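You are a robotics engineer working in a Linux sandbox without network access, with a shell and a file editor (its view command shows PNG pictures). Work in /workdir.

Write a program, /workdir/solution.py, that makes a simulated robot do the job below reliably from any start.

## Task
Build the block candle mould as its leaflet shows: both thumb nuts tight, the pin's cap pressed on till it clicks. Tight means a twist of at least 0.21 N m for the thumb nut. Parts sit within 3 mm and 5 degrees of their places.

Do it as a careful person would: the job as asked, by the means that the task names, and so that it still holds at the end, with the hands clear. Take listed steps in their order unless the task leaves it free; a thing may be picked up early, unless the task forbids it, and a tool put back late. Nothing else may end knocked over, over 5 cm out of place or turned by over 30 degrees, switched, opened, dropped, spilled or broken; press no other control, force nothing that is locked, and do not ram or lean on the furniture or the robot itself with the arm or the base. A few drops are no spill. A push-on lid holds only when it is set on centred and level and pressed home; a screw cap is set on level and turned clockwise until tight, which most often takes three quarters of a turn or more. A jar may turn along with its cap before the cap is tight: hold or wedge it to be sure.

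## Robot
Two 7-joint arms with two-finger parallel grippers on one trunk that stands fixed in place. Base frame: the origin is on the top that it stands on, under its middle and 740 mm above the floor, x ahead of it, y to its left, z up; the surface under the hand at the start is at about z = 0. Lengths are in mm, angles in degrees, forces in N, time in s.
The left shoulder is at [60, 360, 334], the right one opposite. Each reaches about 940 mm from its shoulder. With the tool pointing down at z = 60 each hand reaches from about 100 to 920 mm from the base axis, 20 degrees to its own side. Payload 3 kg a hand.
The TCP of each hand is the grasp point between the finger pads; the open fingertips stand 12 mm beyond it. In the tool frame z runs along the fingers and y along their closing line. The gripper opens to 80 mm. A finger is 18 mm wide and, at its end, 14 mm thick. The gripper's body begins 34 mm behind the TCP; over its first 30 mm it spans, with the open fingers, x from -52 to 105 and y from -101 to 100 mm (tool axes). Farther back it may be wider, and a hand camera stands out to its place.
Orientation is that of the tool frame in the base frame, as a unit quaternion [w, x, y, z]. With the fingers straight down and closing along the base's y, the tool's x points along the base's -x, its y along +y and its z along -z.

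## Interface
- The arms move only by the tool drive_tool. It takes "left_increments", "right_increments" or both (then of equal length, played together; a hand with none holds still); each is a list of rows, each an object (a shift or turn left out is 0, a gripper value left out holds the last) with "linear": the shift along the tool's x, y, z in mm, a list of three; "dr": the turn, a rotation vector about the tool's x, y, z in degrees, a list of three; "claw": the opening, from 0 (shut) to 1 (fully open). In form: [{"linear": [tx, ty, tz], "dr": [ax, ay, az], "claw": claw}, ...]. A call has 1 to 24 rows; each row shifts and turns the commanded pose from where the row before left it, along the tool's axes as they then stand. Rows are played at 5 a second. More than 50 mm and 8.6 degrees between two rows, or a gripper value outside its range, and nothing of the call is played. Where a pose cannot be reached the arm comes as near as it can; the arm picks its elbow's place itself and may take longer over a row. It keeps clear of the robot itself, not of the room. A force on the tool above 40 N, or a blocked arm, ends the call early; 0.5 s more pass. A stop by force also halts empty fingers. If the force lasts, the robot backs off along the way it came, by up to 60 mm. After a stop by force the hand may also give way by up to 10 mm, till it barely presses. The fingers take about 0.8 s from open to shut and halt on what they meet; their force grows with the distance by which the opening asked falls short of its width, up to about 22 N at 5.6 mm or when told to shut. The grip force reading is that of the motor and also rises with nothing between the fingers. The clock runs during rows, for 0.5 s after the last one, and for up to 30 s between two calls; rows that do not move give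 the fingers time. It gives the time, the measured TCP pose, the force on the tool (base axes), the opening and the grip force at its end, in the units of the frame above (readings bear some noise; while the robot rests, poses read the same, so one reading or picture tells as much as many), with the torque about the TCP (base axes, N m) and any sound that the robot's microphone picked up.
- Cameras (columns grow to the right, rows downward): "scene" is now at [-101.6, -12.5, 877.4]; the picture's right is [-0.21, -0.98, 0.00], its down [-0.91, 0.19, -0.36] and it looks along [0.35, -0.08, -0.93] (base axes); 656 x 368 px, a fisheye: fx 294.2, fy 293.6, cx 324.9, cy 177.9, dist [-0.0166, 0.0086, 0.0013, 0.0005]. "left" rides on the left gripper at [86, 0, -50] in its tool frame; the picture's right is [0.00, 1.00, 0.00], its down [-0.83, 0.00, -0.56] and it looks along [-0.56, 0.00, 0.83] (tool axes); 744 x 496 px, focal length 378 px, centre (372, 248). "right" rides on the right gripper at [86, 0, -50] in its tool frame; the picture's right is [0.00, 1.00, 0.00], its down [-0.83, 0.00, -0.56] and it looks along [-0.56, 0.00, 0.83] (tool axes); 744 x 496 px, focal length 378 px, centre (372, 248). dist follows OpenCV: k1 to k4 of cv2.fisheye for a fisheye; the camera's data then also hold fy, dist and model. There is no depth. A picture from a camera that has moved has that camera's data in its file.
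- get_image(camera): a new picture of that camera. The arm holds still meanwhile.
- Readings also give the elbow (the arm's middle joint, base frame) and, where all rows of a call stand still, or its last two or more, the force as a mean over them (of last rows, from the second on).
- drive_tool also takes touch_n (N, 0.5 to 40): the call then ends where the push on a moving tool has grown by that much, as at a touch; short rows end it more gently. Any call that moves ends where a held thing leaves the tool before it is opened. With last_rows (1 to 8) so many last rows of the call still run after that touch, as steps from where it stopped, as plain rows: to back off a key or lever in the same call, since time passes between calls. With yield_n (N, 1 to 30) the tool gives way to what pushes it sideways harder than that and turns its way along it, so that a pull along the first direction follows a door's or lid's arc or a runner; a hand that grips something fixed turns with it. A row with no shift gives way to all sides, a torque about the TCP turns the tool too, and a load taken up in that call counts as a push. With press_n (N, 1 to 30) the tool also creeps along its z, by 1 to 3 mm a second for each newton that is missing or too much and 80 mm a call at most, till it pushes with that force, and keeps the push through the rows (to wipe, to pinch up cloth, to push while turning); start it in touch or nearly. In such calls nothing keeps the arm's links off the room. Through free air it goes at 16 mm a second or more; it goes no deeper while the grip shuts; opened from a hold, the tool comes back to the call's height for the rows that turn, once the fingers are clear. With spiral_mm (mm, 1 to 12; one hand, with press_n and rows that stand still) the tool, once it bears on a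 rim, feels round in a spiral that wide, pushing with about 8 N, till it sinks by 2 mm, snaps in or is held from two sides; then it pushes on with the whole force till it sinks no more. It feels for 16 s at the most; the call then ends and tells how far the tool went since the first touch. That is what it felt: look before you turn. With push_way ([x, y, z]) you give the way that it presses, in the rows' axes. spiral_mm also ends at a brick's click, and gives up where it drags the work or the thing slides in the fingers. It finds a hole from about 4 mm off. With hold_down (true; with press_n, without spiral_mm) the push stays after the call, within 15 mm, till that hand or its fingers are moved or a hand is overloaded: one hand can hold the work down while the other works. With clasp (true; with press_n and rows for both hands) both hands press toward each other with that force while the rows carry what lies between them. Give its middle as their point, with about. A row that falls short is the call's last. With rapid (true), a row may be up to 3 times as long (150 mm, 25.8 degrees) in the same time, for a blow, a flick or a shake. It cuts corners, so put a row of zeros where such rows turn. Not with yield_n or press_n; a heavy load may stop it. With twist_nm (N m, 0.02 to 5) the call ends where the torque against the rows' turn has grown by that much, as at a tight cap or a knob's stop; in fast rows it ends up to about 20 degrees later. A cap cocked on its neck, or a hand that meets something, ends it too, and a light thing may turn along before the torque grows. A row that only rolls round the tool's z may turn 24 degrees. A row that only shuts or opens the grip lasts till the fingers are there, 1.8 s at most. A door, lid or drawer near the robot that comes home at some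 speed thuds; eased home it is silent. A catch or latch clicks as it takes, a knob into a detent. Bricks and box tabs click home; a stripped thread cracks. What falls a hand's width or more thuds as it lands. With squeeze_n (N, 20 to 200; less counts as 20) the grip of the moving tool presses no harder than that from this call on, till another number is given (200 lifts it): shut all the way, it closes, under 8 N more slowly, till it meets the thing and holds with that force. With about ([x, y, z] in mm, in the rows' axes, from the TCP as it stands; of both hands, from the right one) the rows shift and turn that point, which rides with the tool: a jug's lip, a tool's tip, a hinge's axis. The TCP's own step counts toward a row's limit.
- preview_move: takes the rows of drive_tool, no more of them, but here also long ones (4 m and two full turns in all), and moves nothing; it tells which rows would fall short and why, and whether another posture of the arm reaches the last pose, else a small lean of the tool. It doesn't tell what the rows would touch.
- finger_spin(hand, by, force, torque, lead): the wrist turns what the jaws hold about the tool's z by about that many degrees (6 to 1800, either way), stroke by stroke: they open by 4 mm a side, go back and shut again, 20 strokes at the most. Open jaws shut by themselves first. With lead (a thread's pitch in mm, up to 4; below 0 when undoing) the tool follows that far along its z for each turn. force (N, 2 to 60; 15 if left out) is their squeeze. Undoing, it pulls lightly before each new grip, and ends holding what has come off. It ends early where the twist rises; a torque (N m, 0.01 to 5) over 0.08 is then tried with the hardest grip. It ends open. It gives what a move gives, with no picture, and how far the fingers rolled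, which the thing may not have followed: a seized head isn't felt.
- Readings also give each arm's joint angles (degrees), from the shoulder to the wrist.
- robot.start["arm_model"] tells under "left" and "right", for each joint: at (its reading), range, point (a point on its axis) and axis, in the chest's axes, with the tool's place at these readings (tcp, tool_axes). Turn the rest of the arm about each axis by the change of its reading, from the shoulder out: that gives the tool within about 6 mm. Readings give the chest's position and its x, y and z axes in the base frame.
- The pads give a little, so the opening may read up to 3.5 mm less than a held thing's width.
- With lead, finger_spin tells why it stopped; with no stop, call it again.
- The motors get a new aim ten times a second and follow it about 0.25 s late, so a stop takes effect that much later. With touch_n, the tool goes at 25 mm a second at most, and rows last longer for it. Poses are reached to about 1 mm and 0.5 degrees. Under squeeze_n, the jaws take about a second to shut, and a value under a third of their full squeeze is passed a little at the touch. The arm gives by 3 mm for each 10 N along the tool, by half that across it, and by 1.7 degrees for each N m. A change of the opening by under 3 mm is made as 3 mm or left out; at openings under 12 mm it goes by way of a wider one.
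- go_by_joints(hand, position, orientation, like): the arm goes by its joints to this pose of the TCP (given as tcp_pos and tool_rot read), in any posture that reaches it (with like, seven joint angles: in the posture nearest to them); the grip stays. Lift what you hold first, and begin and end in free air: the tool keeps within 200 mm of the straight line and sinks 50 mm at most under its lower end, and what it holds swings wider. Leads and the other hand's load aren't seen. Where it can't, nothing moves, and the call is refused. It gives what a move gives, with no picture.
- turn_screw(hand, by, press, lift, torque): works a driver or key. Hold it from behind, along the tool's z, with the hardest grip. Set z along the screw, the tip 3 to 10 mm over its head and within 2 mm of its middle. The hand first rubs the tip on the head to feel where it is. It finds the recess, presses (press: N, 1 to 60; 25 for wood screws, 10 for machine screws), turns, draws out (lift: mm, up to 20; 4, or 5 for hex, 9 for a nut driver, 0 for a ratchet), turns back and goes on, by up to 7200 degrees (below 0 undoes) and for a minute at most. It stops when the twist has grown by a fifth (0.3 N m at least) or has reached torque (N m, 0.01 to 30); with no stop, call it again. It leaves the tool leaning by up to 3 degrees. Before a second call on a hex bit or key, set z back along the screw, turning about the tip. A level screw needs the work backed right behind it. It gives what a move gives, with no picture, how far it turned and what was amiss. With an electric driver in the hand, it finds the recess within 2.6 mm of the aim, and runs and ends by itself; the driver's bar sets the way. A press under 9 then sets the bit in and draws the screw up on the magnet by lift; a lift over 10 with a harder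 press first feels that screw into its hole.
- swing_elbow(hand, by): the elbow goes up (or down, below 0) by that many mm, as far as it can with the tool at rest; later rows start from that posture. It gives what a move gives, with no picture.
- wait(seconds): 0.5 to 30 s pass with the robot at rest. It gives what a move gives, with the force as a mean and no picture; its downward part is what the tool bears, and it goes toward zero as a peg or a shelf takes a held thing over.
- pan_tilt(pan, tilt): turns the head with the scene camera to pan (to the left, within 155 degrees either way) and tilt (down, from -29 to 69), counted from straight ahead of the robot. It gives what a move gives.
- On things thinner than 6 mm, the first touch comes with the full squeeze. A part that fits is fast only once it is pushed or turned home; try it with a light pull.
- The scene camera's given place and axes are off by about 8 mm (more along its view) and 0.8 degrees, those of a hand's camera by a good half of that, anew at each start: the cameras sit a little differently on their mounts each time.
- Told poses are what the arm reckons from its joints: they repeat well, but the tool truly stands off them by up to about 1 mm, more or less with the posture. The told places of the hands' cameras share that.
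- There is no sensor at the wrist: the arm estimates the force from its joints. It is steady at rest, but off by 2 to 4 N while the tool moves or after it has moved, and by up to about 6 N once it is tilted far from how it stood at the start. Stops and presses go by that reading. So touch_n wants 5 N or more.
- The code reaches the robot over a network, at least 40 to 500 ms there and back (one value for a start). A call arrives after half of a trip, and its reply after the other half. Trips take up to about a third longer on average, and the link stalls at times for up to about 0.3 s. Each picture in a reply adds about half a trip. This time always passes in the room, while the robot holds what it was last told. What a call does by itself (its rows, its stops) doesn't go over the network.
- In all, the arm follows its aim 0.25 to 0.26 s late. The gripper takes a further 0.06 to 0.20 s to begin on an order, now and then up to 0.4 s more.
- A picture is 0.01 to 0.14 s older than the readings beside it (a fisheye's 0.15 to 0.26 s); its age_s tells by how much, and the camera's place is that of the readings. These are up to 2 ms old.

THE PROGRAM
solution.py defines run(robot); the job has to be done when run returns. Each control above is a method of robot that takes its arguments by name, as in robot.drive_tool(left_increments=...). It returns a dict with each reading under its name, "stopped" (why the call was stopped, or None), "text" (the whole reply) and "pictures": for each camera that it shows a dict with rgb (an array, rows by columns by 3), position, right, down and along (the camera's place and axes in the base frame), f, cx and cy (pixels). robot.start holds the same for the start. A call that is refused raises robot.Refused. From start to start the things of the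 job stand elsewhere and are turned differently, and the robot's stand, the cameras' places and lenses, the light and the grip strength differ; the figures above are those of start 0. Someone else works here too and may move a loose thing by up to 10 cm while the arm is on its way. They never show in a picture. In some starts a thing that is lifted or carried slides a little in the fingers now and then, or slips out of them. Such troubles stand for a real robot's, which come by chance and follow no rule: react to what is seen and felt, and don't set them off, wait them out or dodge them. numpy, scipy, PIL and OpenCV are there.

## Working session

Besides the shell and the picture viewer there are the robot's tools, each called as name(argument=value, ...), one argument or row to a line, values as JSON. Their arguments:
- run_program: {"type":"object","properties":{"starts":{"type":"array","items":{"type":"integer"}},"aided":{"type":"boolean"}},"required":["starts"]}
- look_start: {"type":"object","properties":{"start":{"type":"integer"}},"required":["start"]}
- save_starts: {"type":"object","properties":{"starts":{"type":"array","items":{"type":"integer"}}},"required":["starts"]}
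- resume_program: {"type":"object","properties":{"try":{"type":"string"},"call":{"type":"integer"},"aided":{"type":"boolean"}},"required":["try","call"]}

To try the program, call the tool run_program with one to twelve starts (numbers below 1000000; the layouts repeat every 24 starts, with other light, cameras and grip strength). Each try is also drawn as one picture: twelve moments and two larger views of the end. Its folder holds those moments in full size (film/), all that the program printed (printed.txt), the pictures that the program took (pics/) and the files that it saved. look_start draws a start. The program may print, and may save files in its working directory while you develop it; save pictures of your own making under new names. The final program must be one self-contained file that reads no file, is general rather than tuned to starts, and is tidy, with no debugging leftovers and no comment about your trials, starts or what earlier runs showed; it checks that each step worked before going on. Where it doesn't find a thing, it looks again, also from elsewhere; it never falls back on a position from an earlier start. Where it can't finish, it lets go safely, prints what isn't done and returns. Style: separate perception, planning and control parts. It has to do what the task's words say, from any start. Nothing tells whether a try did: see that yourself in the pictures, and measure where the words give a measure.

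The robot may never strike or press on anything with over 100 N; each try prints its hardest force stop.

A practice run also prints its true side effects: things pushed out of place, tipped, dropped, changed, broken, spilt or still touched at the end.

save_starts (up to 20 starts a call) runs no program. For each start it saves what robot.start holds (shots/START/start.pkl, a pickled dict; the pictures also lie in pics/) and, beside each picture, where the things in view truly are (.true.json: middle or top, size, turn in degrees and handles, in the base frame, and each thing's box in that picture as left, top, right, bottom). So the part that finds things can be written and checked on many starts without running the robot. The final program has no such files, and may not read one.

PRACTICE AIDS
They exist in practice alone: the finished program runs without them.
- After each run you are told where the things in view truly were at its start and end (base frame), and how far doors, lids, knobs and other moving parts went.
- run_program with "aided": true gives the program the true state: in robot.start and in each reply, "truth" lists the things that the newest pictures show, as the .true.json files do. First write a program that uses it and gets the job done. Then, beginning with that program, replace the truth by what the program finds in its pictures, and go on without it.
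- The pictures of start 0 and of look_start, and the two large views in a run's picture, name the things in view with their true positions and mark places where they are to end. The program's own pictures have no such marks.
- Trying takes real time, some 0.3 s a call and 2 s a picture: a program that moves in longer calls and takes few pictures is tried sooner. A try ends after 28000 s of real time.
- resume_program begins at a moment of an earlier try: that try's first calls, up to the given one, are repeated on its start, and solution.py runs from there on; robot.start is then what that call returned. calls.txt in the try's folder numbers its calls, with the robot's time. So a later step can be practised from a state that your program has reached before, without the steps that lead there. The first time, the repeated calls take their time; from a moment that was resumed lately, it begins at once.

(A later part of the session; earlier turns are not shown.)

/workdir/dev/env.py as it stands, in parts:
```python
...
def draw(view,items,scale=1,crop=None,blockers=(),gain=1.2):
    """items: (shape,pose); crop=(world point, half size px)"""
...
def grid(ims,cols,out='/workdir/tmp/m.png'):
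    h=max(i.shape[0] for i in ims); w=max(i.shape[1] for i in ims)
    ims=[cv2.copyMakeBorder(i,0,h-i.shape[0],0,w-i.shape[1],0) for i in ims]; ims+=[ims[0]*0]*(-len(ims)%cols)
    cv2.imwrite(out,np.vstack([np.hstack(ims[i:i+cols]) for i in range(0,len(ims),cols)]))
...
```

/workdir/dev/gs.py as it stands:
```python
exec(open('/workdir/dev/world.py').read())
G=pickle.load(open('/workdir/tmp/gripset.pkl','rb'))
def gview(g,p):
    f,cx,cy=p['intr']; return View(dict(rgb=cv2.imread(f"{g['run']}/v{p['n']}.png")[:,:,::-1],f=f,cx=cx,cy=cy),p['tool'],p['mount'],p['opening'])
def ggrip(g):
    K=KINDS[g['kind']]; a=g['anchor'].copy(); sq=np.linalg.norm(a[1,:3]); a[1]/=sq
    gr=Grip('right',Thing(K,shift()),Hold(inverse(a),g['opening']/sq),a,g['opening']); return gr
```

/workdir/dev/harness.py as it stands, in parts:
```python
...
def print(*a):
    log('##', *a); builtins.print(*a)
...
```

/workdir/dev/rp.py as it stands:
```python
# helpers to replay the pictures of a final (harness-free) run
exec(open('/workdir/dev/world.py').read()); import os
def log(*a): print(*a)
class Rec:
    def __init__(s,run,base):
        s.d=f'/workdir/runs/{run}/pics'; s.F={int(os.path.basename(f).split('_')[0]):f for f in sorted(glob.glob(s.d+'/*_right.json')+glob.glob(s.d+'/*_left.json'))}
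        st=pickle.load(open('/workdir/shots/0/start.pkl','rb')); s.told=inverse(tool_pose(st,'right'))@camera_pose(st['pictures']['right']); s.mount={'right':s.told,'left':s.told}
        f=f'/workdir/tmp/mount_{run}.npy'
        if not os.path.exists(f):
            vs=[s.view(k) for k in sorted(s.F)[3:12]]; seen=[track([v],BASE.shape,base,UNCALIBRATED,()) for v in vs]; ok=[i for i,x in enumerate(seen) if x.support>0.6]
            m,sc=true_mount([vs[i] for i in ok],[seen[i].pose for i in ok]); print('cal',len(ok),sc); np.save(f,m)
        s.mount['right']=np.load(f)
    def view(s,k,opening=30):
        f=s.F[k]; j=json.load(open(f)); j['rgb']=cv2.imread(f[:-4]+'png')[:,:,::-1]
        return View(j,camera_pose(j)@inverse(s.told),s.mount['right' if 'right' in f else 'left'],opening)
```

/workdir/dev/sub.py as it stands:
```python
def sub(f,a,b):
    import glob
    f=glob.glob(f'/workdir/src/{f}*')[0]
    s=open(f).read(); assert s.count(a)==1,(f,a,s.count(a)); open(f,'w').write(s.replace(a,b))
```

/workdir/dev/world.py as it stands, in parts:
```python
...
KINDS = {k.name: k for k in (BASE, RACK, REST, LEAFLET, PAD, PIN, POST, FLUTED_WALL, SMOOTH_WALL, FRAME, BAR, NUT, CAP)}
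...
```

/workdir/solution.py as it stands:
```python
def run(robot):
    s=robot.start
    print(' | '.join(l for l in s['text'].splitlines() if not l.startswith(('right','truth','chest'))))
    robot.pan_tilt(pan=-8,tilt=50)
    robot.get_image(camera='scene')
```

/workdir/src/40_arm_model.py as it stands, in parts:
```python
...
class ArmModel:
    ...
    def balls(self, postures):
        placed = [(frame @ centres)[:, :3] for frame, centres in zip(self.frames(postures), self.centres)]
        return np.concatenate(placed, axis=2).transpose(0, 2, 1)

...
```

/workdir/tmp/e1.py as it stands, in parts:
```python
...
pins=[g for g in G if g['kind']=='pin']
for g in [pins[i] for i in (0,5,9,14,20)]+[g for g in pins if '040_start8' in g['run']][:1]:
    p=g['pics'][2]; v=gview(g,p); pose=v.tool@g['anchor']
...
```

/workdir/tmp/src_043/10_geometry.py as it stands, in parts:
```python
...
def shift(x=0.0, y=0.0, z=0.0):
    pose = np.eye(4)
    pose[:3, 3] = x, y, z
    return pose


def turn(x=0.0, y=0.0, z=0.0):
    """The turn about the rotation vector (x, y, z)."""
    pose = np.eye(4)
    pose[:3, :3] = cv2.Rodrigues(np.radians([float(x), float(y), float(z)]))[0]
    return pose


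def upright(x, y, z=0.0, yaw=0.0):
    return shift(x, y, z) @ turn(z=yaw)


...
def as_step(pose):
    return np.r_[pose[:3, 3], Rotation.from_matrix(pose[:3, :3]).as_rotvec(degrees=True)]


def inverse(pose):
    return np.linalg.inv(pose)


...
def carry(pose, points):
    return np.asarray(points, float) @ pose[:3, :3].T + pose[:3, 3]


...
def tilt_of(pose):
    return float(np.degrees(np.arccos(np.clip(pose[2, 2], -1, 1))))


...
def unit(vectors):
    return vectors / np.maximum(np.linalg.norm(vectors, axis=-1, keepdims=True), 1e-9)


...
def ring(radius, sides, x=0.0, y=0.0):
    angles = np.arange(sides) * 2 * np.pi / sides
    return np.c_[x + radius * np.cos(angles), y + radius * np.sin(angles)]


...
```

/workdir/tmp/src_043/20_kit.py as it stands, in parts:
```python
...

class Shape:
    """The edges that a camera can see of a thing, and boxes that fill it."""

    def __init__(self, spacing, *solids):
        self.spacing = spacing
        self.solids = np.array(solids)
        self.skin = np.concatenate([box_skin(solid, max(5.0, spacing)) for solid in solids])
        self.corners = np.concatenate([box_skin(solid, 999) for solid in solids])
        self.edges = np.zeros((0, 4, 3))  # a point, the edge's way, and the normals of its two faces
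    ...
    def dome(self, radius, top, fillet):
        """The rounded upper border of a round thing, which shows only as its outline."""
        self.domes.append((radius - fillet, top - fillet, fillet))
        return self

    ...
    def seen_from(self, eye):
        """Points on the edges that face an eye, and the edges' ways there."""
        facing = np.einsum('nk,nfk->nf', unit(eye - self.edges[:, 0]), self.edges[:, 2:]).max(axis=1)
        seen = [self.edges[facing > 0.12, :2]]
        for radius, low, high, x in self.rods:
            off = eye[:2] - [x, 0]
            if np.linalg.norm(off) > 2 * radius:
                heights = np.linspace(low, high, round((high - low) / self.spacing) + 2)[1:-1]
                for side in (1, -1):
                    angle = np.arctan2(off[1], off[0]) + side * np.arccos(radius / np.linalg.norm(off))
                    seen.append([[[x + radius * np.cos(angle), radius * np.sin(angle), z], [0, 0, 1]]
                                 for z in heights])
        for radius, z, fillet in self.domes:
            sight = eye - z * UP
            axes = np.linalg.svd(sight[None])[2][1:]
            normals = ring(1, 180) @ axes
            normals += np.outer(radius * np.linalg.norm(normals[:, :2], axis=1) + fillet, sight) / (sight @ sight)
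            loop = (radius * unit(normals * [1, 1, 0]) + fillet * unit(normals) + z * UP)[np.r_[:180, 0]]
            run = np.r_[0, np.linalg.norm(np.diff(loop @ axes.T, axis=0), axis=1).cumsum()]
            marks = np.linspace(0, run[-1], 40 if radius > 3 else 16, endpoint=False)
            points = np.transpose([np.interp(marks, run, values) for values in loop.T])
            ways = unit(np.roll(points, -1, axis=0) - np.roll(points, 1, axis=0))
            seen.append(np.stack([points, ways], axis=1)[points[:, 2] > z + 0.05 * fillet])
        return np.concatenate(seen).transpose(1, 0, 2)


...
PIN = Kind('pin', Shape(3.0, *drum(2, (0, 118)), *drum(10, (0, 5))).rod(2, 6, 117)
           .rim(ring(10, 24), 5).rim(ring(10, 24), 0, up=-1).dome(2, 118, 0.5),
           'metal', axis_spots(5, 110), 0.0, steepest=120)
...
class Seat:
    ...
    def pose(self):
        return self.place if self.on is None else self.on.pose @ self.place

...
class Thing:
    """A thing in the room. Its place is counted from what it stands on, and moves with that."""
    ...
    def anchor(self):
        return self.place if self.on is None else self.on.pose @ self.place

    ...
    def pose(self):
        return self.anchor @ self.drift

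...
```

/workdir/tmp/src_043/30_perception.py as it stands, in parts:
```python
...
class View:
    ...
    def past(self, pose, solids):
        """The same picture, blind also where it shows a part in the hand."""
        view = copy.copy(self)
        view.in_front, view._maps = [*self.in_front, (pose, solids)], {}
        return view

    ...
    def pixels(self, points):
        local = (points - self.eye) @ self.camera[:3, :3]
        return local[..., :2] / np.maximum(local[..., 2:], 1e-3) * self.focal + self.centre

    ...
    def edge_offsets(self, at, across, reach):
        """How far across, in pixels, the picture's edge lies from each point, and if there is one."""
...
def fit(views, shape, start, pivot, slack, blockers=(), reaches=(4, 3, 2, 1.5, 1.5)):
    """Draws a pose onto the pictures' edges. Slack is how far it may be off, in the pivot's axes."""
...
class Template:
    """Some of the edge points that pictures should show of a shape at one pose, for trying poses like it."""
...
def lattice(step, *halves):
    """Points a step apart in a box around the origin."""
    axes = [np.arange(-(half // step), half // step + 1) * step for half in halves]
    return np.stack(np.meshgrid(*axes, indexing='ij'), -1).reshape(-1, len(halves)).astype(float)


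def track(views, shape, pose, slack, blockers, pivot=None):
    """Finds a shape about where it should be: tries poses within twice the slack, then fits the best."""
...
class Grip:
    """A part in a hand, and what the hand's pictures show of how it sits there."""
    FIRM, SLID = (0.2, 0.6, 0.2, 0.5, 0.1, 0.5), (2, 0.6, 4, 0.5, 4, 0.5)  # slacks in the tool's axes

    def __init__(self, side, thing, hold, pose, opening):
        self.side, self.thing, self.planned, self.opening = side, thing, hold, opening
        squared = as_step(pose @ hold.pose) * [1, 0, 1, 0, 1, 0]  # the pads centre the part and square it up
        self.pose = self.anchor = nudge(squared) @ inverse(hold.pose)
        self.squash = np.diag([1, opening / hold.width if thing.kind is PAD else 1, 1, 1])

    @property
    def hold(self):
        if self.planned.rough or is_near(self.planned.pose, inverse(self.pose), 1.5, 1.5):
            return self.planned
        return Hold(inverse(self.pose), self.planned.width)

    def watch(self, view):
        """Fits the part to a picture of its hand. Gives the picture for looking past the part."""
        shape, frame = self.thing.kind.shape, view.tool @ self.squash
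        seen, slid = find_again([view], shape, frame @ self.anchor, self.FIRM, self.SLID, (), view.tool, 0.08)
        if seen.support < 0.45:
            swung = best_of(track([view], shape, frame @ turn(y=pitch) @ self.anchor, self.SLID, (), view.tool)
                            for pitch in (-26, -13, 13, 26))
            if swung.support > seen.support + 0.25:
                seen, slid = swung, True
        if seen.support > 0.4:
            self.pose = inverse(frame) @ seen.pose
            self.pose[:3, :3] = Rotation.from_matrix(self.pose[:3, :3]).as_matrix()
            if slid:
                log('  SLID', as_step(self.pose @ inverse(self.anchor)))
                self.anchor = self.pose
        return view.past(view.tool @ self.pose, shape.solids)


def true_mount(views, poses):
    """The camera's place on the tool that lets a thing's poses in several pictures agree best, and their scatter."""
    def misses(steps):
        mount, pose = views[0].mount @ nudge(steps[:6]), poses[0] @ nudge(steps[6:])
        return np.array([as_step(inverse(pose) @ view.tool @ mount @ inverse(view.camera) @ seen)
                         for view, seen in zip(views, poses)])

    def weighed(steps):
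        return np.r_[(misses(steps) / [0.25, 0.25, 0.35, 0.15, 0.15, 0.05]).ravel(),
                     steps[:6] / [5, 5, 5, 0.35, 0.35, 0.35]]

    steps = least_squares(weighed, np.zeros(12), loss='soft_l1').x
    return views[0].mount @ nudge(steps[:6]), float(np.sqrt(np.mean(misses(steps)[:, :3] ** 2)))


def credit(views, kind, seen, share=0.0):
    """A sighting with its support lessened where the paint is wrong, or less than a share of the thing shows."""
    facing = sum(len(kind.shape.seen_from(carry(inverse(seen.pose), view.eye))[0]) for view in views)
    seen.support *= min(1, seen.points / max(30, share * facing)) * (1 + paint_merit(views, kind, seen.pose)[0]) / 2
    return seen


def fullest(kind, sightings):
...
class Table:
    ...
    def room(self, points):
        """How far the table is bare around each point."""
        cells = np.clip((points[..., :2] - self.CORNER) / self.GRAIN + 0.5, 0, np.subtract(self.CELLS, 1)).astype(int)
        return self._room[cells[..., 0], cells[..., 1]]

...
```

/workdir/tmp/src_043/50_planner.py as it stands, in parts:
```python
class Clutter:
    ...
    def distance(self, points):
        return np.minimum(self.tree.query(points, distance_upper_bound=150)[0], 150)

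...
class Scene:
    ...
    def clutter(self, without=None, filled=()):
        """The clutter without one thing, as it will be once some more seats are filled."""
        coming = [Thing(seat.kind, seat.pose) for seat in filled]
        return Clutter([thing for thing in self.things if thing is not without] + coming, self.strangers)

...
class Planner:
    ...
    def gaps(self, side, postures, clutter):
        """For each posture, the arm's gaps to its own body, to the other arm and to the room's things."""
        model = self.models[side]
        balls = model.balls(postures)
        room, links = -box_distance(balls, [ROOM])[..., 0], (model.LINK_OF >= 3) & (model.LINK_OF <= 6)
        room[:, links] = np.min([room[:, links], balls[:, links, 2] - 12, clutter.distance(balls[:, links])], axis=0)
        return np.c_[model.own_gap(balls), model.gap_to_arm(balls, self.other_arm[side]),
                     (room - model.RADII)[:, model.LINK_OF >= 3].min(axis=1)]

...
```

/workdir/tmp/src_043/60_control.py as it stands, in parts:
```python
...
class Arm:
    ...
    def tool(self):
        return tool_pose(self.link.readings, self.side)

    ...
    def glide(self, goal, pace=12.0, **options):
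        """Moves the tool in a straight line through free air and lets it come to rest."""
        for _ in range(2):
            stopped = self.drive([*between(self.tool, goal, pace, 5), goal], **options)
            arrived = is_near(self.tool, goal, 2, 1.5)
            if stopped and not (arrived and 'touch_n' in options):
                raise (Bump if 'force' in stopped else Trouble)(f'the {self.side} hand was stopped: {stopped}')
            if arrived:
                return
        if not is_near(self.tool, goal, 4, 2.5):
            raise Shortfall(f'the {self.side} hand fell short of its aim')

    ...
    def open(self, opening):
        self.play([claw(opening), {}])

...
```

```bash
cd /workdir && python3 - <<'E'
exec(open('/workdir/dev/sub.py').read())
sub('60',"raise (Bump if 'force' in stopped else Trouble)(f'the {self.side} hand was stopped: {stopped}')","raise (Trouble if self.has_lost_part else Bump)(f'the {self.side} hand was stopped: {stopped}')")
sub('50',"room[:, links] = np.min([room[:, links], balls[:, links, 2] - 12, clutter.distance(balls[:, links])], axis=0)",
"clear = np.minimum(balls[:, links, 2] - 12, clutter.distance(balls[:, links]) - 7)\n        room[:, links] = np.minimum(room[:, links], clear)")
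E
cat > dev/t_grip.py <<'E'
# t_grip.py kinds fake_slide : error of the in-hand estimate (middle x, z in tool axes; pitch change) against the truth
exec(open('/workdir/dev/gs.py').read())
if len(sys.argv)>3: exec(open(sys.argv[3]).read())
fake=float(sys.argv[2])
for kind in sys.argv[1].split(','):
    gs=[g for g in G if kind in g['kind']]; E=[]; t0=time.process_time(); n=0; bad=[]
    if fake: gs=gs[::max(1,len(gs)//24)]
    for g in gs:
        gr=ggrip(g); K=KINDS[g['kind']]; a0=gr.anchor.copy(); row=[]
        if fake:
            T=g['pics'][0]['tool']; gr.anchor=gr.pose=inverse(T)@shift(z=fake)@T@a0
        for p in g['pics'][:5]:
            v=gview(g,p); gr.watch(v); n+=1; mid=[0,0,K.height/2]
            true=carry(inverse(p['tool']),p['truth']['centre']) if p['truth'] else None
            row.append((carry(gr.pose,mid)-(carry(a0,mid) if true is None else true))[[0,2]])
        e=np.array(row)
        if g['pics'][0]['truth']: E.append(e[-1])
        if np.abs(e[-1]).max()>2 or np.abs(e[1:]).max(initial=0)>4: bad.append(f"{g['run'].split('/')[-1]} {g['pics'][0]['n']}{'' if g['pics'][0]['truth'] else '?'} "+' '.join(f'{a:.0f},{b:.0f}' for a,b in e))
    E=np.array(E); print(kind,len(gs),'median',np.median(E,0).round(2),'p90',np.percentile(np.abs(E),90,axis=0).round(1),'bad',len(bad),f'{(time.process_time()-t0)/n:.2f}s/pic'); print('   '+' | '.join(bad[:14]))
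E
export OMP_NUM_THREADS=1; (python3 dev/t_grip.py pin,post 0 > tmp/o1.txt &) ; python3 dev/t_grip.py wall 0 > tmp/o2.txt; sleep 20; cat tmp/o1.txt tmp/o2.txt
```

```text
wall 90 median [-0.92  0.59] p90 [1.8 2. ] bad 19 0.23s/pic
   037_start28 361 -1,2 -1,1 0,2 -0,2 -0,2 | 037_start28 400 2,-4 1,-3 1,-4 1,-3 1,-4 | 037_start34 521 -2,2 -2,2 -2,2 -2,2 -2,2 | 037_start44 496 -3,1 -1,1 -2,2 -2,1 -2,1 | 037_start44 535 -3,1 -2,1 -2,2 -2,1 -2,2 | 038_start50 315? -0,-0 -0,3 -0,4 -0,3 -0,3 | 038_start57 378? -0,-0 -0,5 -0,5 -0,5 -0,5 | 038_start60 467? -0,-0 -0,-0 -1,3 -1,3 -1,3 | 038_start60 505? 0,-0 -0,7 -0,7 -0,7 -0,7 | 038_start69 347? -0,-0 -0,-0 -1,4 -1,4 -1,4 | 038_start69 381? -0,-0 -3,6 -3,6 -3,6 -3,6 | 040_start1 411 -1,-0 -2,-0 -2,1 -1,1 -2,0 | 040_start20 527 -1,3 -2,3 -2,3 -2,3 -2,3 | 040_start23 396 -2,2 -2,2 -2,2 -2,2 -2,2
```

```bash
cd /workdir && sleep 30; cat tmp/o1.txt
```

```text
pin 28 median [ 0.29 -0.09] p90 [1.4 2.2] bad 4 0.22s/pic
   038_start57 128? -0,1 -2,2 -2,2 -2,2 -2,2 | 040_start23 93 -0,1 -0,1 0,7 -0,7 0,6 | 040_start4 125 -1,2 -0,2 -0,2 -1,2 -0,2 | 040_start7 126 0,0 0,1 -1,3 -2,2 -2,2
post 99 median [-0.48  0.56] p90 [1.4 1.3] bad 4 0.22s/pic
   037_start34 219 -1,-20 -1,-20 -0,-19 -2,-18 -1,-0 | 038_start60 261? 0,0 0,0 0,0 -1,7 -1,11 | 040_start10 302 -1,1 -2,1 -1,2 -2,2 -3,2 | 040_start7 234 -1,1 -2,2 -2,2 -1,2 -1,2
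```

```bash
cd /workdir && cat > tmp/v1.py <<'E'
import inspect,textwrap
src=textwrap.dedent(inspect.getsource(Shape.seen_from)) if False else None
E
python3 - <<'E'
exec(open('/workdir/dev/sub.py').read())
sub('20',"            marks = np.linspace(0, run[-1], 40 if radius > 3 else 16, endpoint=False)",
"            count = 40 if radius > 3 else int(np.clip(TIPN / np.linalg.norm(sight), 16, 80))  # a tip counts most near by\n            marks = np.linspace(0, run[-1], count, endpoint=False)")
sub('20',"class Shape:","TIPN = 7000\n\n\nclass Shape:")
E
cat > tmp/e5.py <<'E'
exec(open('/workdir/dev/gs.py').read())
# measure the pin's apparent sizes in the unslid grips
R=[];D=[];Tp=[]
for g in G:
    if g['kind']!='pin' or '040_start8' in g['run']: continue
    for p in g['pics'][:5:2]:
        v=gview(g,p); s=track([v],PIN.shape,v.tool@g['anchor'],(0.3,0.6,0.1,0.5,1,0.5),(),v.tool); P=s.pose; y=v.tool[:3,1]; out=[]
        if abs(P[2,2])<0.9: continue
        for z in (12,25,45,60,75,88):
            c=carry(P,[0,0,z]); pts=np.array([c+2*y,c-2*y]); at=v.pixels(pts); off,ok=v.edge_offsets(at,unit(at-at[::-1]),2)
            out.append(2+off.sum()/2*4/np.linalg.norm(at[0]-at[1]) if ok.all() else np.nan)
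        R.append(out)
        c=carry(P,[0,0,5]); pts=np.array([c+10*y,c-10*y]); at=v.pixels(pts); off,ok=v.edge_offsets(at,unit(at-at[::-1]),2)
        x=unit(np.cross(y,UP)); x*=np.sign(x@(v.eye-c)); sc=20/np.linalg.norm(at[0]-at[1])
        pts=np.array([c+10*x-5*UP,c-10*x]); at=v.pixels(pts); off2,ok2=v.edge_offsets(at,unit(at-at[::-1]),2)
        D.append([10+off.sum()/2*sc if ok.all() else np.nan, off2.sum()*sc if ok2.all() else np.nan])
        c=carry(P,[0,0,118])-1.8*x; at=v.pixels(np.array([c,c-UP])); off,ok=v.edge_offsets(at[:1],unit(at[:1]-at[1:]),6); Tp.append(off[0]/np.linalg.norm(at[0]-at[1]) if ok[0] else np.nan)
print('rod',np.nanpercentile(R,[25,50,75],axis=0)); print('disc r, length excess',np.nanpercentile(D,[10,25,50,75,90],axis=0).T); print('tip',np.nanpercentile(Tp,[10,25,50,75,90]),np.isnan(Tp).mean())
E
export OMP_NUM_THREADS=1; (python3 tmp/e5.py > tmp/o1.txt &) ; python3 dev/t_grip.py pin 0; cat tmp/o1.txt
```

```text
pin 28 median [0.37 0.21] p90 [1.2 2.7] bad 6 0.22s/pic
   038_start48 171? -0,-1 -2,1 -2,1 -2,1 -2,1 | 038_start57 93? 1,-3 | 038_start57 128? -1,1 -2,3 -2,3 -2,3 -2,3 | 040_start1 91 1,-1 0,-0 0,4 1,4 1,4 | 040_start8 148 1,-4 1,0 1,6 1,6 0,6 | 041_start20 205 -1,3
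rod [[1.76 1.91 1.95 1.94 1.95 1.95]
 [1.92 1.97 1.98 1.99 1.97 1.98]
 [2.02 2.04 2.02 2.02 2.01 2.02]]
disc r, length excess [[ 9.6   9.75  9.88  9.93 10.01]
 [-0.87 -0.69 -0.53 -0.18  0.36]]
tip [-0.3  -0.05  0.03  0.19  0.63] 0.06944444444444445
```

```bash
cd /workdir && python3 - <<'E'
exec(open('/workdir/dev/sub.py').read())
s=open('/workdir/src/30_perception.py').read()
a=s.index('    def watch(self, view):'); b=s.index('def true_mount')
s=s[:a]+'''    def watch(self, view):
        """Fits the part to a picture of its hand. Gives the picture for looking past the part."""
        shape, frame = self.thing.kind.shape, view.tool @ self.squash
        seen, slid = track([view], shape, frame @ self.anchor, self.FIRM, (), view.tool), False
        best = seen.support + 0.08
        for start, oddness in self.slips(view, seen.pose) if best < 1 else ():
            other = fit([view], shape, start, view.tool, self.SLID, (), (3, 2, 1.5, 1.5))
            merit = other.support * min(1, other.points / 40) - oddness
            if merit > best:
                seen, slid, best = other, True, merit
        if seen.support > 0.4:
            self.pose = inverse(frame) @ seen.pose
            self.pose[:3, :3] = Rotation.from_matrix(self.pose[:3, :3]).as_matrix()
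            if slid:
                log('  SLID', as_step(self.pose @ inverse(self.anchor)))
                self.anchor = self.pose
        return view.past(view.tool @ self.pose, shape.solids)

    def slips(self, view, pose):
        """The likeliest poses of a part that has slid down or swung between the pads, each with how odd it is."""
        shape, hinge = self.thing.kind.shape, view.tool[:3, 1]
        down = unit(hinge[2] * hinge - UP + 0.01 * view.tool[:3, 2])
        skin = carry(self.anchor, shape.skin)
        depth = np.clip(14 - skin[np.abs(skin[:, 0]) < 12, 2].min(initial=4), 0, 26)
        steps = lattice(1, 4, 0, 26)
        steps = steps[(steps[:, 2] >= -7) & (steps[:, 2] <= depth)]
        shifts = steps @ [np.cross(hinge, down), hinge, down]
        template, found = Template([view], shape, pose, 1.4, (), 160), []
        for swing in lattice(min(np.degrees(1.4 / np.linalg.norm(skin, axis=1).max()), 3), 32)[:, 0]:
            swung = view.tool @ turn(y=swing) @ inverse(view.tool) @ pose
            oddness = np.abs(steps) @ [ODD[0], 0, ODD[1]] + ODD[2] * abs(swing)
            merit = template.merit(swung, shifts) - oddness
            found += [(merit[k], np.r_[steps[k], swing / 2], shift(*shifts[k]) @ swung, oddness[k])
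                      for k in np.argsort(-merit)[:3]]
        chosen = []
        for _, step, start, oddness in sorted(found, key=lambda trial: -trial[0]):
            if len(chosen) < 5 and all(np.abs(step - other).max() > 2 for other in chosen):
                chosen.append(step)
                yield start, oddness


ODD = 0.012, 0.002, 0.002


'''+s[b:]
s=s.replace("FIRM, SLID = (0.2, 0.6, 0.2, 0.5, 0.1, 0.5), (2, 0.6, 4, 0.5, 4, 0.5)","FIRM, SLID = (0.2, 0.6, 0.2, 0.5, 0.1, 0.5), (0.6, 0.6, 1, 0.5, 1.5, 0.5)")
open('/workdir/src/30_perception.py','w').write(s)
sub('20','''.rim(ring(10, 24), 5).rim(ring(10, 24), 0, up=-1).dome(2, 118, 0.5),''','''.rim(ring(9.85, 24), 4.8).rim(ring(9.85, 24), 0.2, up=-1).dome(2, 118, 0.5),''')
E
export OMP_NUM_THREADS=1; (for f in 0 3 6 ; do python3 dev/t_grip.py pin $f; done > tmp/o1.txt &) ; for f in 10 16; do python3 dev/t_grip.py pin $f; done; sleep 40; cat tmp/o1.txt
```

```text
pin 28 median [ 0.71 -0.19] p90 [1.1 2. ] bad 5 0.22s/pic
   037_start34 118 1,-4 1,-3 2,-3 1,-3 2,-3 | 038_start57 128? -4,-9 -10,-9 -7,-7 -7,-7 -7,-7 | 038_start60 142? -1,2 -0,2 -1,2 -0,2 -0,2 | 040_start6 139 2,-4 1,-3 1,-3 1,-3 1,-3 | 040_start8 148 0,-7 2,-6 -1,1 -1,1 -1,2
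pin 28 median [ 0.7  -0.55] p90 [2.  4.3] bad 9 0.22s/pic
   037_start28 162 3,-6 3,-5 3,-6 3,-6 3,-5 | 037_start34 118 1,-5 1,-4 2,-4 2,-4 2,-4 | 037_start44 139 2,-2 2,-2 2,-2 2,-2 2,-3 | 038_start50 86? 0,-1 0,-1 0,-1 1,-3 1,-3 | 038_start57 93? 1,-5 | 038_start57 128? -6,-15 -6,-17 -8,-16 -8,-16 -8,-16 | 040_start5 90 2,-5 2,-5 1,-5 0,-1 -0,-1 | 040_start8 148 -0,-4 1,-2 1,-3 1,-3 1,-3 | 041_start20 205 8,-12
pin 28 median [ 0.6  -0.18] p90 [1.4 1.4] bad 2 0.20s/pic
   038_start66 181? -0,-0 -0,-0 1,-4 1,-4 1,-4 | 041_start11 207 2,-2 2,-1 1,-1 2,-2 2,-1
pin 28 median [ 0.85 -0.51] p90 [1.7 4. ] bad 8 0.24s/pic
   037_start28 162 3,-7 3,-6 3,-7 3,-7 3,-6 | 037_start34 118 1,-3 1,-2 1,-2 1,-2 1,-2 | 038_start57 93? 1,-2 | 038_start57 128? -1,-2 -4,2 -4,2 -4,2 -4,2 | 040_start20 149 1,-1 1,-2 2,-1 2,-1 2,-2 | 040_start5 90 2,-6 2,-6 2,-5 1,-4 1,-4 | 041_start11 207 0,4 0,5 -0,5 0,4 1,5 | 041_start20 205 2,-2
pin 28 median [ 0.83 -0.63] p90 [2.  4.7] bad 9 0.24s/pic
   037_start28 162 3,-6 3,-5 3,-6 3,-6 3,-5 | 037_start34 118 2,-5 2,-4 2,-4 2,-4 2,-4 | 037_start44 139 2,-1 2,-1 2,-1 2,-1 2,-2 | 038_start57 93? 1,-5 | 038_start57 128? -2,-3 4,-5 -5,1 -5,1 -5,1 | 040_start22 175 2,-3 2,-3 1,-3 1,-3 2,-3 | 040_start23 93 -1,4 -1,4 -0,4 0,1 1,1 | 041_start11 207 0,4 0,5 -0,5 0,4 1,5 | 041_start20 205 1,6
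```

```bash
cd /workdir && cat > tmp/e6.py <<'E'
exec(open('/workdir/dev/gs.py').read())
ims=[]
for a in sys.argv[1:]:
    run,n,k,fake=a.split(','); g=next(g for g in G if run in g['run'] and g['pics'][0]['n']==int(n)); p=g['pics'][int(k)]; v=gview(g,p); gr=ggrip(g); a0=gr.anchor.copy(); K=KINDS[g['kind']]
    T=g['pics'][0]['tool']; gr.anchor=inverse(T)@shift(z=float(fake))@T@a0
    s=track([v],K.shape,v.tool@gr.squash@gr.anchor,gr.FIRM,(),v.tool); rel=lambda P:as_step(inverse(v.tool@gr.squash)@P@inverse(a0))[[0,2,4]].round(1)
    s0=fit([v],K.shape,v.tool@gr.squash@a0,v.tool,gr.SLID,(),(3,2,1.5,1.5))
    print(a,'firm',rel(s.pose),round(s.support,2),s.points,'true',rel(s0.pose),round(s0.support,2),s0.points); best=(0,)
    for st,odd in gr.slips(v,s.pose):
        o=fit([v],K.shape,st,v.tool,gr.SLID,(),(3,2,1.5,1.5)); print('    ',rel(st),'->',rel(o.pose),round(o.support,2),o.points,round(odd,3))
        if o.support-odd>best[0]: best=o.support-odd,o.pose
    P=v.tool@a0; top,bot=carry(P,[0,0,K.height-6]),carry(P,[0,0,8])
    ims.append(np.vstack([draw(v,[(K.shape,best[1]),(K.shape,s0.pose)],3,(c,45)) for c in (top,bot)]))
grid(ims,len(ims))
E
OMP_NUM_THREADS=1 python3 tmp/e6.py 038_start66,181,2,0 037_start28,162,2,3 040_start5,90,1,3 041_start11,207,2,3 037_start34,118,2,10
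```

```text
038_start66,181,2,0 firm [ 0.   0.3 -0.1] 0.59 104 true [ 0.1  0.3 -0.6] 0.7 104
     [ 0.   0.3 -0.8] -> [ 0.1  0.3 -0.7] 0.7 104 0.001
     [ 0.1 -2.7 -0.1] -> [ 0.1 -2.6  0.2] 0.69 86 0.006
     [ 0.1 -6.7  1.4] -> [ 0.1 -6.5  1.3] 0.62 84 0.017
     [ 3.   0.3 -2.2] -> [ 3.   0.1 -2.2] 0.69 108 0.04
     [ 0.   6.3 -3. ] -> [-0.   6.2 -3.2] 0.63 108 0.018
037_start28,162,2,3 firm [ 0.7 -2.9  0.1] 0.8 84 true [ 0.  -0.1 -0.1] 0.95 96
     [ 0.3 -0.9  0.1] -> [ 0.4 -0.3 -0.3] 0.95 96 0.004
     [ 0.9 -3.8  0.8] -> [ 0.8 -3.6  0.6] 0.92 84 0.003
     [-0.3  2.  -0.7] -> [-0.2  2.1 -0.7] 0.93 96 0.011
     [-0.9  5.  -1.4] -> [-0.7  5.3 -1.3] 0.85 97 0.019
     [-1.5  7.9 -2.2] -> [-1.3  7.9 -1.9] 0.91 99 0.026
040_start5,90,1,3 firm [ 0.7 -2.8  0. ] 0.76 94 true [ 0.  -0.   0.2] 0.89 94
     [0.1 0.1 0. ] -> [ 0.1 -0.1  0.1] 0.89 94 0.006
     [ 3.7 -2.1 -1.5] -> [ 3.6 -2.  -0.9] 0.91 94 0.039
     [-3.4  1.5  1.5] -> [-3.2  1.7  1.2] 0.87 93 0.049
     [-1.9 10.  -2.2] -> [-1.9  9.9 -2.5] 0.79 100 0.03
     [ 3.1  0.8 -2.2] -> [ 3.1  0.6 -1.5] 0.89 95 0.046
041_start11,207,2,3 firm [ 0.1 -2.9  0.1] 0.67 98 true [-0.   0.4 -0.2] 0.96 98
     [0.1 0.1 0.1] -> [ 0.1  0.3 -0.3] 0.96 98 0.006
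     [ 0.1 -5.9  1.6] -> [-0.1 -6.   1.5] 0.91 95 0.009
     [-2.9  1.1  1.6] -> [-3.   1.   1.2] 0.99 95 0.047
     [ 3.3 -0.9 -2.2] -> [ 3.1 -0.9 -1.5] 1.0 98 0.044
     [ 0.2  6.1 -2.2] -> [ 0.4  6.2 -2. ] 0.93 102 0.022
037_start34,118,2,10 firm [ -0. -10.  -0.] 0.61 82 true [ 0.1  0.6 -0.1] 0.9 105
     [-0.4 -7.   2.4] -> [-0.4 -6.6  2.3] 0.76 84 0.011
     [ 0.1 -0.  -0. ] -> [ 0.1  0.5 -0.1] 0.88 105 0.02
     [-0.1 -3.   0.8] -> [-0.1 -2.7  0.9] 0.9 86 0.016
     [ -0.7 -11.    4. ] -> [ -0.8 -10.6   3.8] 0.71 82 0.01
     [ 0.2  3.  -0.8] -> [ 0.3  3.3 -1. ] 0.83 106 0.028
```

View /workdir/tmp/m.png

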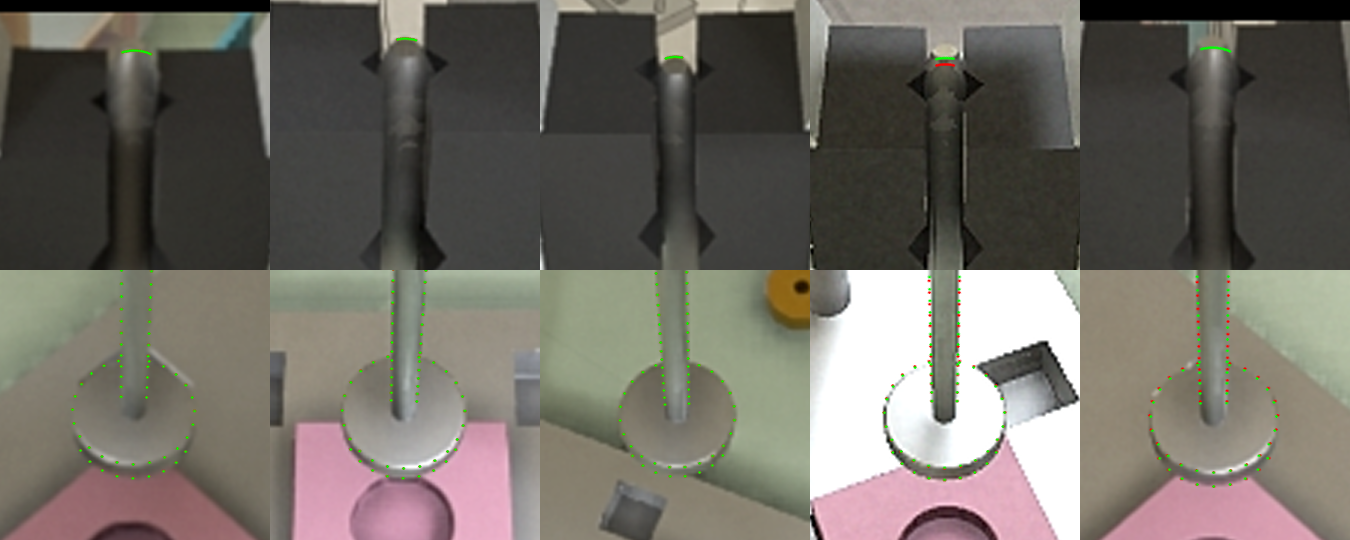

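```bash
cd /workdir && python3 - <<'E'
s=open('/workdir/src/30_perception.py').read()
a=s.index('    def watch(self, view):'); b=s.index('def true_mount')
s=s[:a]+'''    def watch(self, view):
        """Fits the part to a picture of its hand. Gives the picture for looking past the part."""
        shape, frame = self.thing.kind.shape, view.tool @ self.squash
        steady = track([view], shape, frame @ self.anchor, self.FIRM, (), view.tool)
        seen = self.slipped(view, steady) or steady
        if seen.support > 0.4:
            self.pose = inverse(frame) @ seen.pose
            self.pose[:3, :3] = Rotation.from_matrix(self.pose[:3, :3]).as_matrix()
            if seen is not steady:
                log('  SLID', as_step(self.pose @ inverse(self.anchor)))
                self.anchor = self.pose
        return view.past(view.tool @ self.pose, shape.solids)

    def slipped(self, view, steady):
        """A sighting of the part slid down or swung between the pads, if that fits a picture clearly better."""
        shape, hinge, skin = self.thing.kind.shape, view.tool[:3, 1], carry(self.anchor, self.thing.kind.shape.skin)
        down = unit(hinge[2] * hinge - UP + 0.01 * view.tool[:3, 2])
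        depth = np.clip(14 - skin[np.abs(skin[:, 0]) < 12, 2].min(initial=4), 0, 26)
        steps = lattice(1, 4, 0, 26)
        steps = steps[(steps[:, 2] >= -7) & (steps[:, 2] <= depth)]
        shifts = steps @ [np.cross(hinge, down), hinge, down]
        oddness = ODD[0] * np.abs(steps[:, 0]) + np.maximum(ODD[1] * steps[:, 2], -ODD[2] * steps[:, 2])
        template, trials = Template([view], shape, shift(*down * depth / LOW) @ steady.pose, 1.4, (), 160), []
        for swing in lattice(min(np.degrees(1.4 / np.linalg.norm(skin, axis=1).max()), 3), 32)[:, 0]:
            swung, odd = view.tool @ turn(y=swing) @ inverse(view.tool) @ steady.pose, oddness + ODD[3] * abs(swing)
            merit = template.merit(swung, shifts) - odd
            trials += [(merit[k], np.r_[steps[k], swing / 2], shift(*shifts[k]) @ swung, odd[k])
                       for k in np.argsort(-merit)[:3]]

        def worth(seen):
            return (seen.support * min(1, seen.points / 40) + template.merit(seen.pose, np.zeros((1, 3)))[0]) / 2

        best, most, tried = None, worth(steady) + MARGIN, []
        for _, step, start, odd in sorted(trials, key=lambda trial: -trial[0]):
            if len(tried) < 5 and all(np.abs(step - other).max() > 2 for other in tried):
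                tried.append(step)
                seen = fit([view], shape, start, view.tool, self.SLID, (), (3, 2, 1.5, 1.5))
                if worth(seen) - odd > most:
                    best, most = seen, worth(seen) - odd
        return best


ODD = 0.012, 0.002, 0.012, 0.002
MARGIN, LOW = 0.04, 3


'''+s[b:]
open('/workdir/src/30_perception.py','w').write(s)
E
export OMP_NUM_THREADS=1; (for f in 0 3 6 ; do python3 dev/t_grip.py pin $f; done > tmp/o1.txt &) ; for f in 10 16 1.5; do python3 dev/t_grip.py pin $f; done; sleep 5; cat tmp/o1.txt
```

```text
pin 28 median [ 0.74 -0.36] p90 [2.  2.3] bad 6 0.31s/pic
   037_start34 118 2,-5 2,-5 2,-5 2,-5 2,-5 | 037_start44 139 2,-1 2,-1 2,-1 2,-1 2,-2 | 038_start57 128? -4,-9 -10,-9 -10,-6 -10,-6 -10,-6 | 040_start22 175 3,-4 2,-4 2,-4 1,-4 2,-4 | 041_start11 207 2,-3 2,-2 1,-2 2,-3 2,-2 | 041_start20 205 -0,2
pin 28 median [ 0.86 -0.7 ] p90 [2.6 4.9] bad 7 0.27s/pic
   037_start28 162 3,-6 3,-5 3,-6 3,-6 3,-5 | 037_start34 118 1,-3 1,-2 1,-2 1,-2 1,-2 | 038_start57 128? -6,-18 -10,-16 -10,-16 -10,-16 -10,-16 | 040_start1 91 1,-5 1,-5 -0,0 0,0 0,0 | 040_start8 148 0,-6 -2,9 -2,9 -2,9 -3,9 | 041_start11 207 2,-3 2,-2 1,-2 2,-3 2,-2 | 041_start20 205 6,-5
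pin 28 median [ 0.96 -0.7 ] p90 [1.6 1.3] bad 2 0.26s/pic
   038_start57 128? -0,0 -5,2 -5,2 -5,2 -5,2 | 041_start11 207 1,-2 2,-1 1,-1 2,-2 2,-1
pin 28 median [ 0.54 -0.18] p90 [1.4 1.4] bad 3 0.30s/pic
   038_start57 93? 1,-2 | 038_start57 128? -2,1 -3,3 -3,3 -3,3 -3,3 | 041_start11 207 2,-2 2,-1 1,-1 2,-2 2,-1
pin 28 median [ 0.99 -0.51] p90 [1.9 2.2] bad 5 0.29s/pic
   037_start34 118 1,-4 1,-3 2,-3 1,-3 2,-3 | 038_start57 93? 2,-3 | 038_start57 128? -1,-2 -1,2 -1,2 -1,2 -1,2 | 041_start11 207 2,-3 2,-2 1,-2 2,-3 2,-2 | 041_start20 205 2,-2
pin 28 median [ 0.83 -0.22] p90 [1.9 2.3] bad 4 0.25s/pic
   037_start34 118 2,-5 2,-4 2,-4 2,-4 2,-4 | 038_start57 128? -4,-5 -4,2 -4,2 -4,2 -4,2 | 041_start11 207 2,-3 2,-2 1,-2 2,-3 2,-2 | 041_start20 205 2,5
```

```bash
cd /workdir && export OMP_NUM_THREADS=1; (python3 dev/t_grip.py post,pad,nut 0 > tmp/o1.txt &) ; python3 dev/t_grip.py wall,frame,bar,cap 0; sleep 45; cat tmp/o1.txt
```

```text
wall 90 median [-0.93  0.76] p90 [1.7 2. ] bad 14 0.30s/pic
   037_start28 361 -1,2 -1,1 0,2 -0,2 -0,2 | 037_start34 521 -1,1 -2,2 -1,2 -2,2 -2,2 | 037_start44 535 -2,1 -2,1 -2,2 -2,1 -2,2 | 038_start50 315? -0,-0 -0,4 -0,4 -0,4 -0,4 | 038_start57 378? -0,-0 -0,5 -0,5 -0,5 -0,5 | 038_start60 467? -0,-0 -0,-0 -1,3 -1,3 -1,3 | 038_start60 505? 0,-0 -0,7 -0,7 -0,7 -0,7 | 038_start69 347? -0,-0 -0,-0 -1,4 -2,4 -1,4 | 038_start69 381? -0,-0 -3,6 -3,6 -3,5 -3,5 | 040_start20 527 -1,2 -2,2 -2,3 -2,3 -2,3 | 040_start23 318 -1,1 -1,2 -1,1 -2,1 -1,2 | 040_start23 396 -1,1 -2,2 -2,2 -1,2 -2,2 | 040_start7 477 -1,2 -0,2 -2,2 -2,2 -2,2 | 041_start20 696 -1,1 -1,1 -0,1 -1,1 -2,2
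frame 21 median [-0.05 -0.25] p90 [1.2 0.9] bad 2 0.44s/pic
   038_start57 489? -0,-0 -0,-0 -0,-0 -1,7 -1,5 | 038_start69 564? -0,0 -1,2 -1,2 -1,2 -1,2
bar 20 median [-0.36  0.07] p90 [1.  1.5] bad 1 0.33s/pic
   040_start23 541 -1,0 -1,1 -2,2 -2,2 -1,2
cap 21 median [-0.46  0.61] p90 [1.2 2. ] bad 2 0.32s/pic
   037_start31 762 -1,2 -1,1 -1,2 -1,2 -1,2 | 040_start3 778 -1,2 -0,1 -1,2 -1,2 -0,2
```

```bash
cd /workdir && export OMP_NUM_THREADS=1; cat tmp/o1.txt; (for f in 5 12; do python3 dev/t_grip.py post,wall $f; done > tmp/o2.txt &) ; python3 dev/t_grip.py post,wall 20;  python3 dev/t_grip.py pad,frame,bar,nut,cap 4; cat tmp/o2.txt
```

```text
post 99 median [-0.33  0.33] p90 [1.2 1.4] bad 5 0.38s/pic
   037_start34 219 -0,-1 -0,-1 -0,-0 -1,-1 0,9 | 038_start57 163? -0,16 -0,16 -0,16 -0,16 -0,16 | 038_start60 261? -0,10 -0,10 -0,10 -0,10 -0,10 | 040_start10 302 -1,1 -2,1 -1,1 -2,1 -2,1 | 041_start20 504 -1,1 -2,1 -4,0 -4,1 -4,1
pad 42 median [-0.16  0.12] p90 [1.5 1.2] bad 2 0.34s/pic
   040_start15 103 -3,0 | 040_start7 56 -3,3
nut 45 median [-0.2  0. ] p90 [1.4 1.3] bad 5 0.31s/pic
   038_start69 789? 0,0 0,3 0,3 0,3 0,3 | 040_start22 743 0,-2 | 040_start22 782 -4,-0 -4,1 -4,0 -4,0 -4,-0 | 040_start3 597 -2,-3 | 040_start7 681 0,1 -2,3 -3,2 -2,2 -3,2
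post 25 median [-0.34  0.44] p90 [ 1.3 11.2] bad 7 0.36s/pic
   037_start28 200 2,-5 1,-5 -1,-1 -0,1 -1,-0 | 037_start34 156 0,-3 | 037_start34 359 -0,-19 -1,-19 -1,-19 -2,1 -1,0 | 038_start50 244? -0,-20 -0,-20 -0,0 -0,0 -0,0 | 040_start10 302 -1,1 -2,1 -1,1 -2,1 -2,1 | 040_start23 274 -0,-33 -0,-33 0,-33 -0,-33 -0,-33 | 040_start6 183 1,-30 -0,-29 0,-29 -0,-30 -0,-29
wall 30 median [-0.58  0.42] p90 [1.7 2.1] bad 6 0.34s/pic
   037_start28 361 -1,1 -1,1 -0,2 -0,2 -0,2 | 037_start44 535 -2,1 -2,1 -2,2 -2,1 -2,2 | 038_start50 315? -0,-0 -0,4 -0,4 -0,4 -0,3 | 040_start22 402 1,-32 -1,-32 -0,-31 -0,-32 -0,-32 | 040_start23 396 -1,1 -2,2 -2,2 -1,2 -2,2 | 040_start7 477 -1,2 -0,2 -2,3 -2,2 -2,2
pad 42 median [-0.2  -0.24] p90 [2.  1.4] bad 4 0.30s/pic
   037_start31 147 3,-0 2,-0 3,-0 3,-1 3,-1 | 039_start13 93? 3,-2 | 040_start10 53 -2,3 | 040_start7 56 -3,3
frame 21 median [-0.21 -0.41] p90 [1.4 1.1] bad 3 0.39s/pic
   037_start31 544 -0,-6 0,-6 -1,3 -0,1 -1,1 | 038_start57 489? -0,1 -1,5 -1,5 -1,5 -1,5 | 038_start69 564? -1,-0 -1,2 -1,2 -1,2 -1,2
bar 20 median [-0.35 -0.09] p90 [1.1 1.5] bad 2 0.30s/pic
   038_start66 567? -0,-3 -0,-3 -0,-3 -0,-3 -0,-3 | 040_start23 541 -1,-6 -2,-5 -2,-5 -2,-5 -1,-5
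nut 45 median [-0.   -0.12] p90 [1.7 1.5] bad 4 0.26s/pic
   038_start69 789? 0,0 0,3 0,3 0,3 0,3 | 040_start22 782 -3,-1 -2,-0 -3,-1 -3,-1 -3,-1 | 040_start3 597 -3,-2 | 040_start7 681 -2,2 -2,2 -2,2 -2,2 -2,2
cap 21 median [-0.5   0.54] p90 [1.2 1.9] bad 2 0.34s/pic
   037_start31 762 -1,2 -1,1 -1,2 -1,2 -1,2 | 040_start3 778 -1,2 -0,2 -1,2 -1,2 -1,2
post 25 median [-0.36  0.58] p90 [1.4 1.3] bad 1 0.38s/pic
   040_start10 302 -1,1 -2,1 -1,1 -2,1 -2,1
wall 30 median [-0.61  0.6 ] p90 [1.8 2.1] bad 5 0.34s/pic
   037_start28 361 -1,2 -1,1 0,2 -0,2 -0,2 | 037_start44 535 -2,1 -2,1 -2,2 -2,1 -2,1 | 038_start50 315? -0,0 -1,4 -0,4 -0,4 -0,4 | 040_start23 396 -1,1 -2,2 -2,2 -1,2 -2,2 | 040_start7 477 -1,2 -0,2 -2,3 -2,2 -2,2
post 25 median [-0.56  0.55] p90 [1.4 1.8] bad 2 0.32s/pic
   037_start28 200 2,-5 1,-5 -1,-1 -0,1 -1,-0 | 040_start10 302 -1,1 -2,1 -1,1 -2,1 -2,1
wall 30 median [-0.63  0.59] p90 [1.7 2.1] bad 5 0.31s/pic
   037_start28 361 -1,2 -1,1 0,2 -0,2 -0,2 | 037_start44 535 -2,1 -2,1 -2,2 -2,1 -2,2 | 038_start50 315? -0,-0 -0,4 -0,4 -0,3 -0,3 | 040_start23 396 -1,1 -2,2 -2,2 -1,2 -2,2 | 040_start7 477 -1,2 -0,2 -2,3 -2,2 -2,2
```

```bash
cd /workdir && cat > tmp/e7.py <<'E'
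exec(open('/workdir/dev/rp.py').read())
def log(*a): pass
def go(R,K,ks,op,rank=0):
    v=R.view(ks[0],op); pitch=np.degrees(np.arcsin(v.tool[2,0])); hold=min(K.holds,key=lambda h:abs(tilt_of(v.tool@inverse(h.pose)))+h.cost/100)
    g=Grip('right',Thing(K,shift()),hold,inverse(hold.pose),op); a0=g.anchor.copy(); out=[]
    for k in ks:
        g.watch(R.view(k,op)); out.append(str(as_step(g.pose@inverse(a0))[[0,2,4]].round(1)))
    print(K.name,ks[0],round(pitch),' '.join(out))
R=Rec('043_start86',upright(304,-81,0,-91)); go(R,PIN,(150,157,160,164),4.1)
R=Rec('043_start73',upright(382,-413,0,-43)); go(R,PIN,(112,117,119,124),4.1); go(R,POST,(305,309,311,314,316,341,343,345,347),17.3)
R=Rec('043_start88',upright(309,-168,0,-83)); base=upright(309,-168,0,-83)
vs=[R.view(k,80) for k in (279,282,285,290,294,297,300,303,308)]; 
rack=upright(257,65,0,-99); seen=[track([v],RACK.shape,rack,UNCALIBRATED,()) for v in vs]; ok=[i for i,x in enumerate(seen) if x.support>0.5]
R.mount['left']=R.told
vs=[R.view(k,80) for k in (279,282,285,290,294,297,300,303,308)]
m,sc=true_mount([vs[i] for i in ok],[seen[i].pose for i in ok]); print(len(ok),sc); R.mount['left']=m
go(R,POST,(324,329,331,333,335),17.3)
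E
OMP_NUM_THREADS=1 python3 tmp/e7.py
```

```text
pin 150 0 [-0.1 -0.  -0.8] [-0.  -0.1 -0.8] [-0.1 -0.  -0.8] [-0.1 -0.1 -0.8]
pin 112 0 [-0.3 -0.2 -0.4] [-0.3 -0.1 -0.4] [-0.3 -0.2 -0.4] [-0.3 -0.1 -0.4]
post 305 0 [-0.1 17.   0. ] [-0.  17.1  0. ] [ 0.  17.1  0. ] [-0.  17.1  0. ] [-0.1 17.1 -0. ] [-0.6 10.8  0.3] [-0.6 10.8  0.3] [-0.5 10.8  0.3] [-0.5 10.8  0.3]
cal 9 0.2827486269082974
9 0.13544220991880296
post 324 0 [ 0.  21.5  0.4] [ 0.1 21.5  0.4] [ 0.  21.5  0.4] [ 0.1 21.5  0.4] [ 0.1 21.5  0.4]
```

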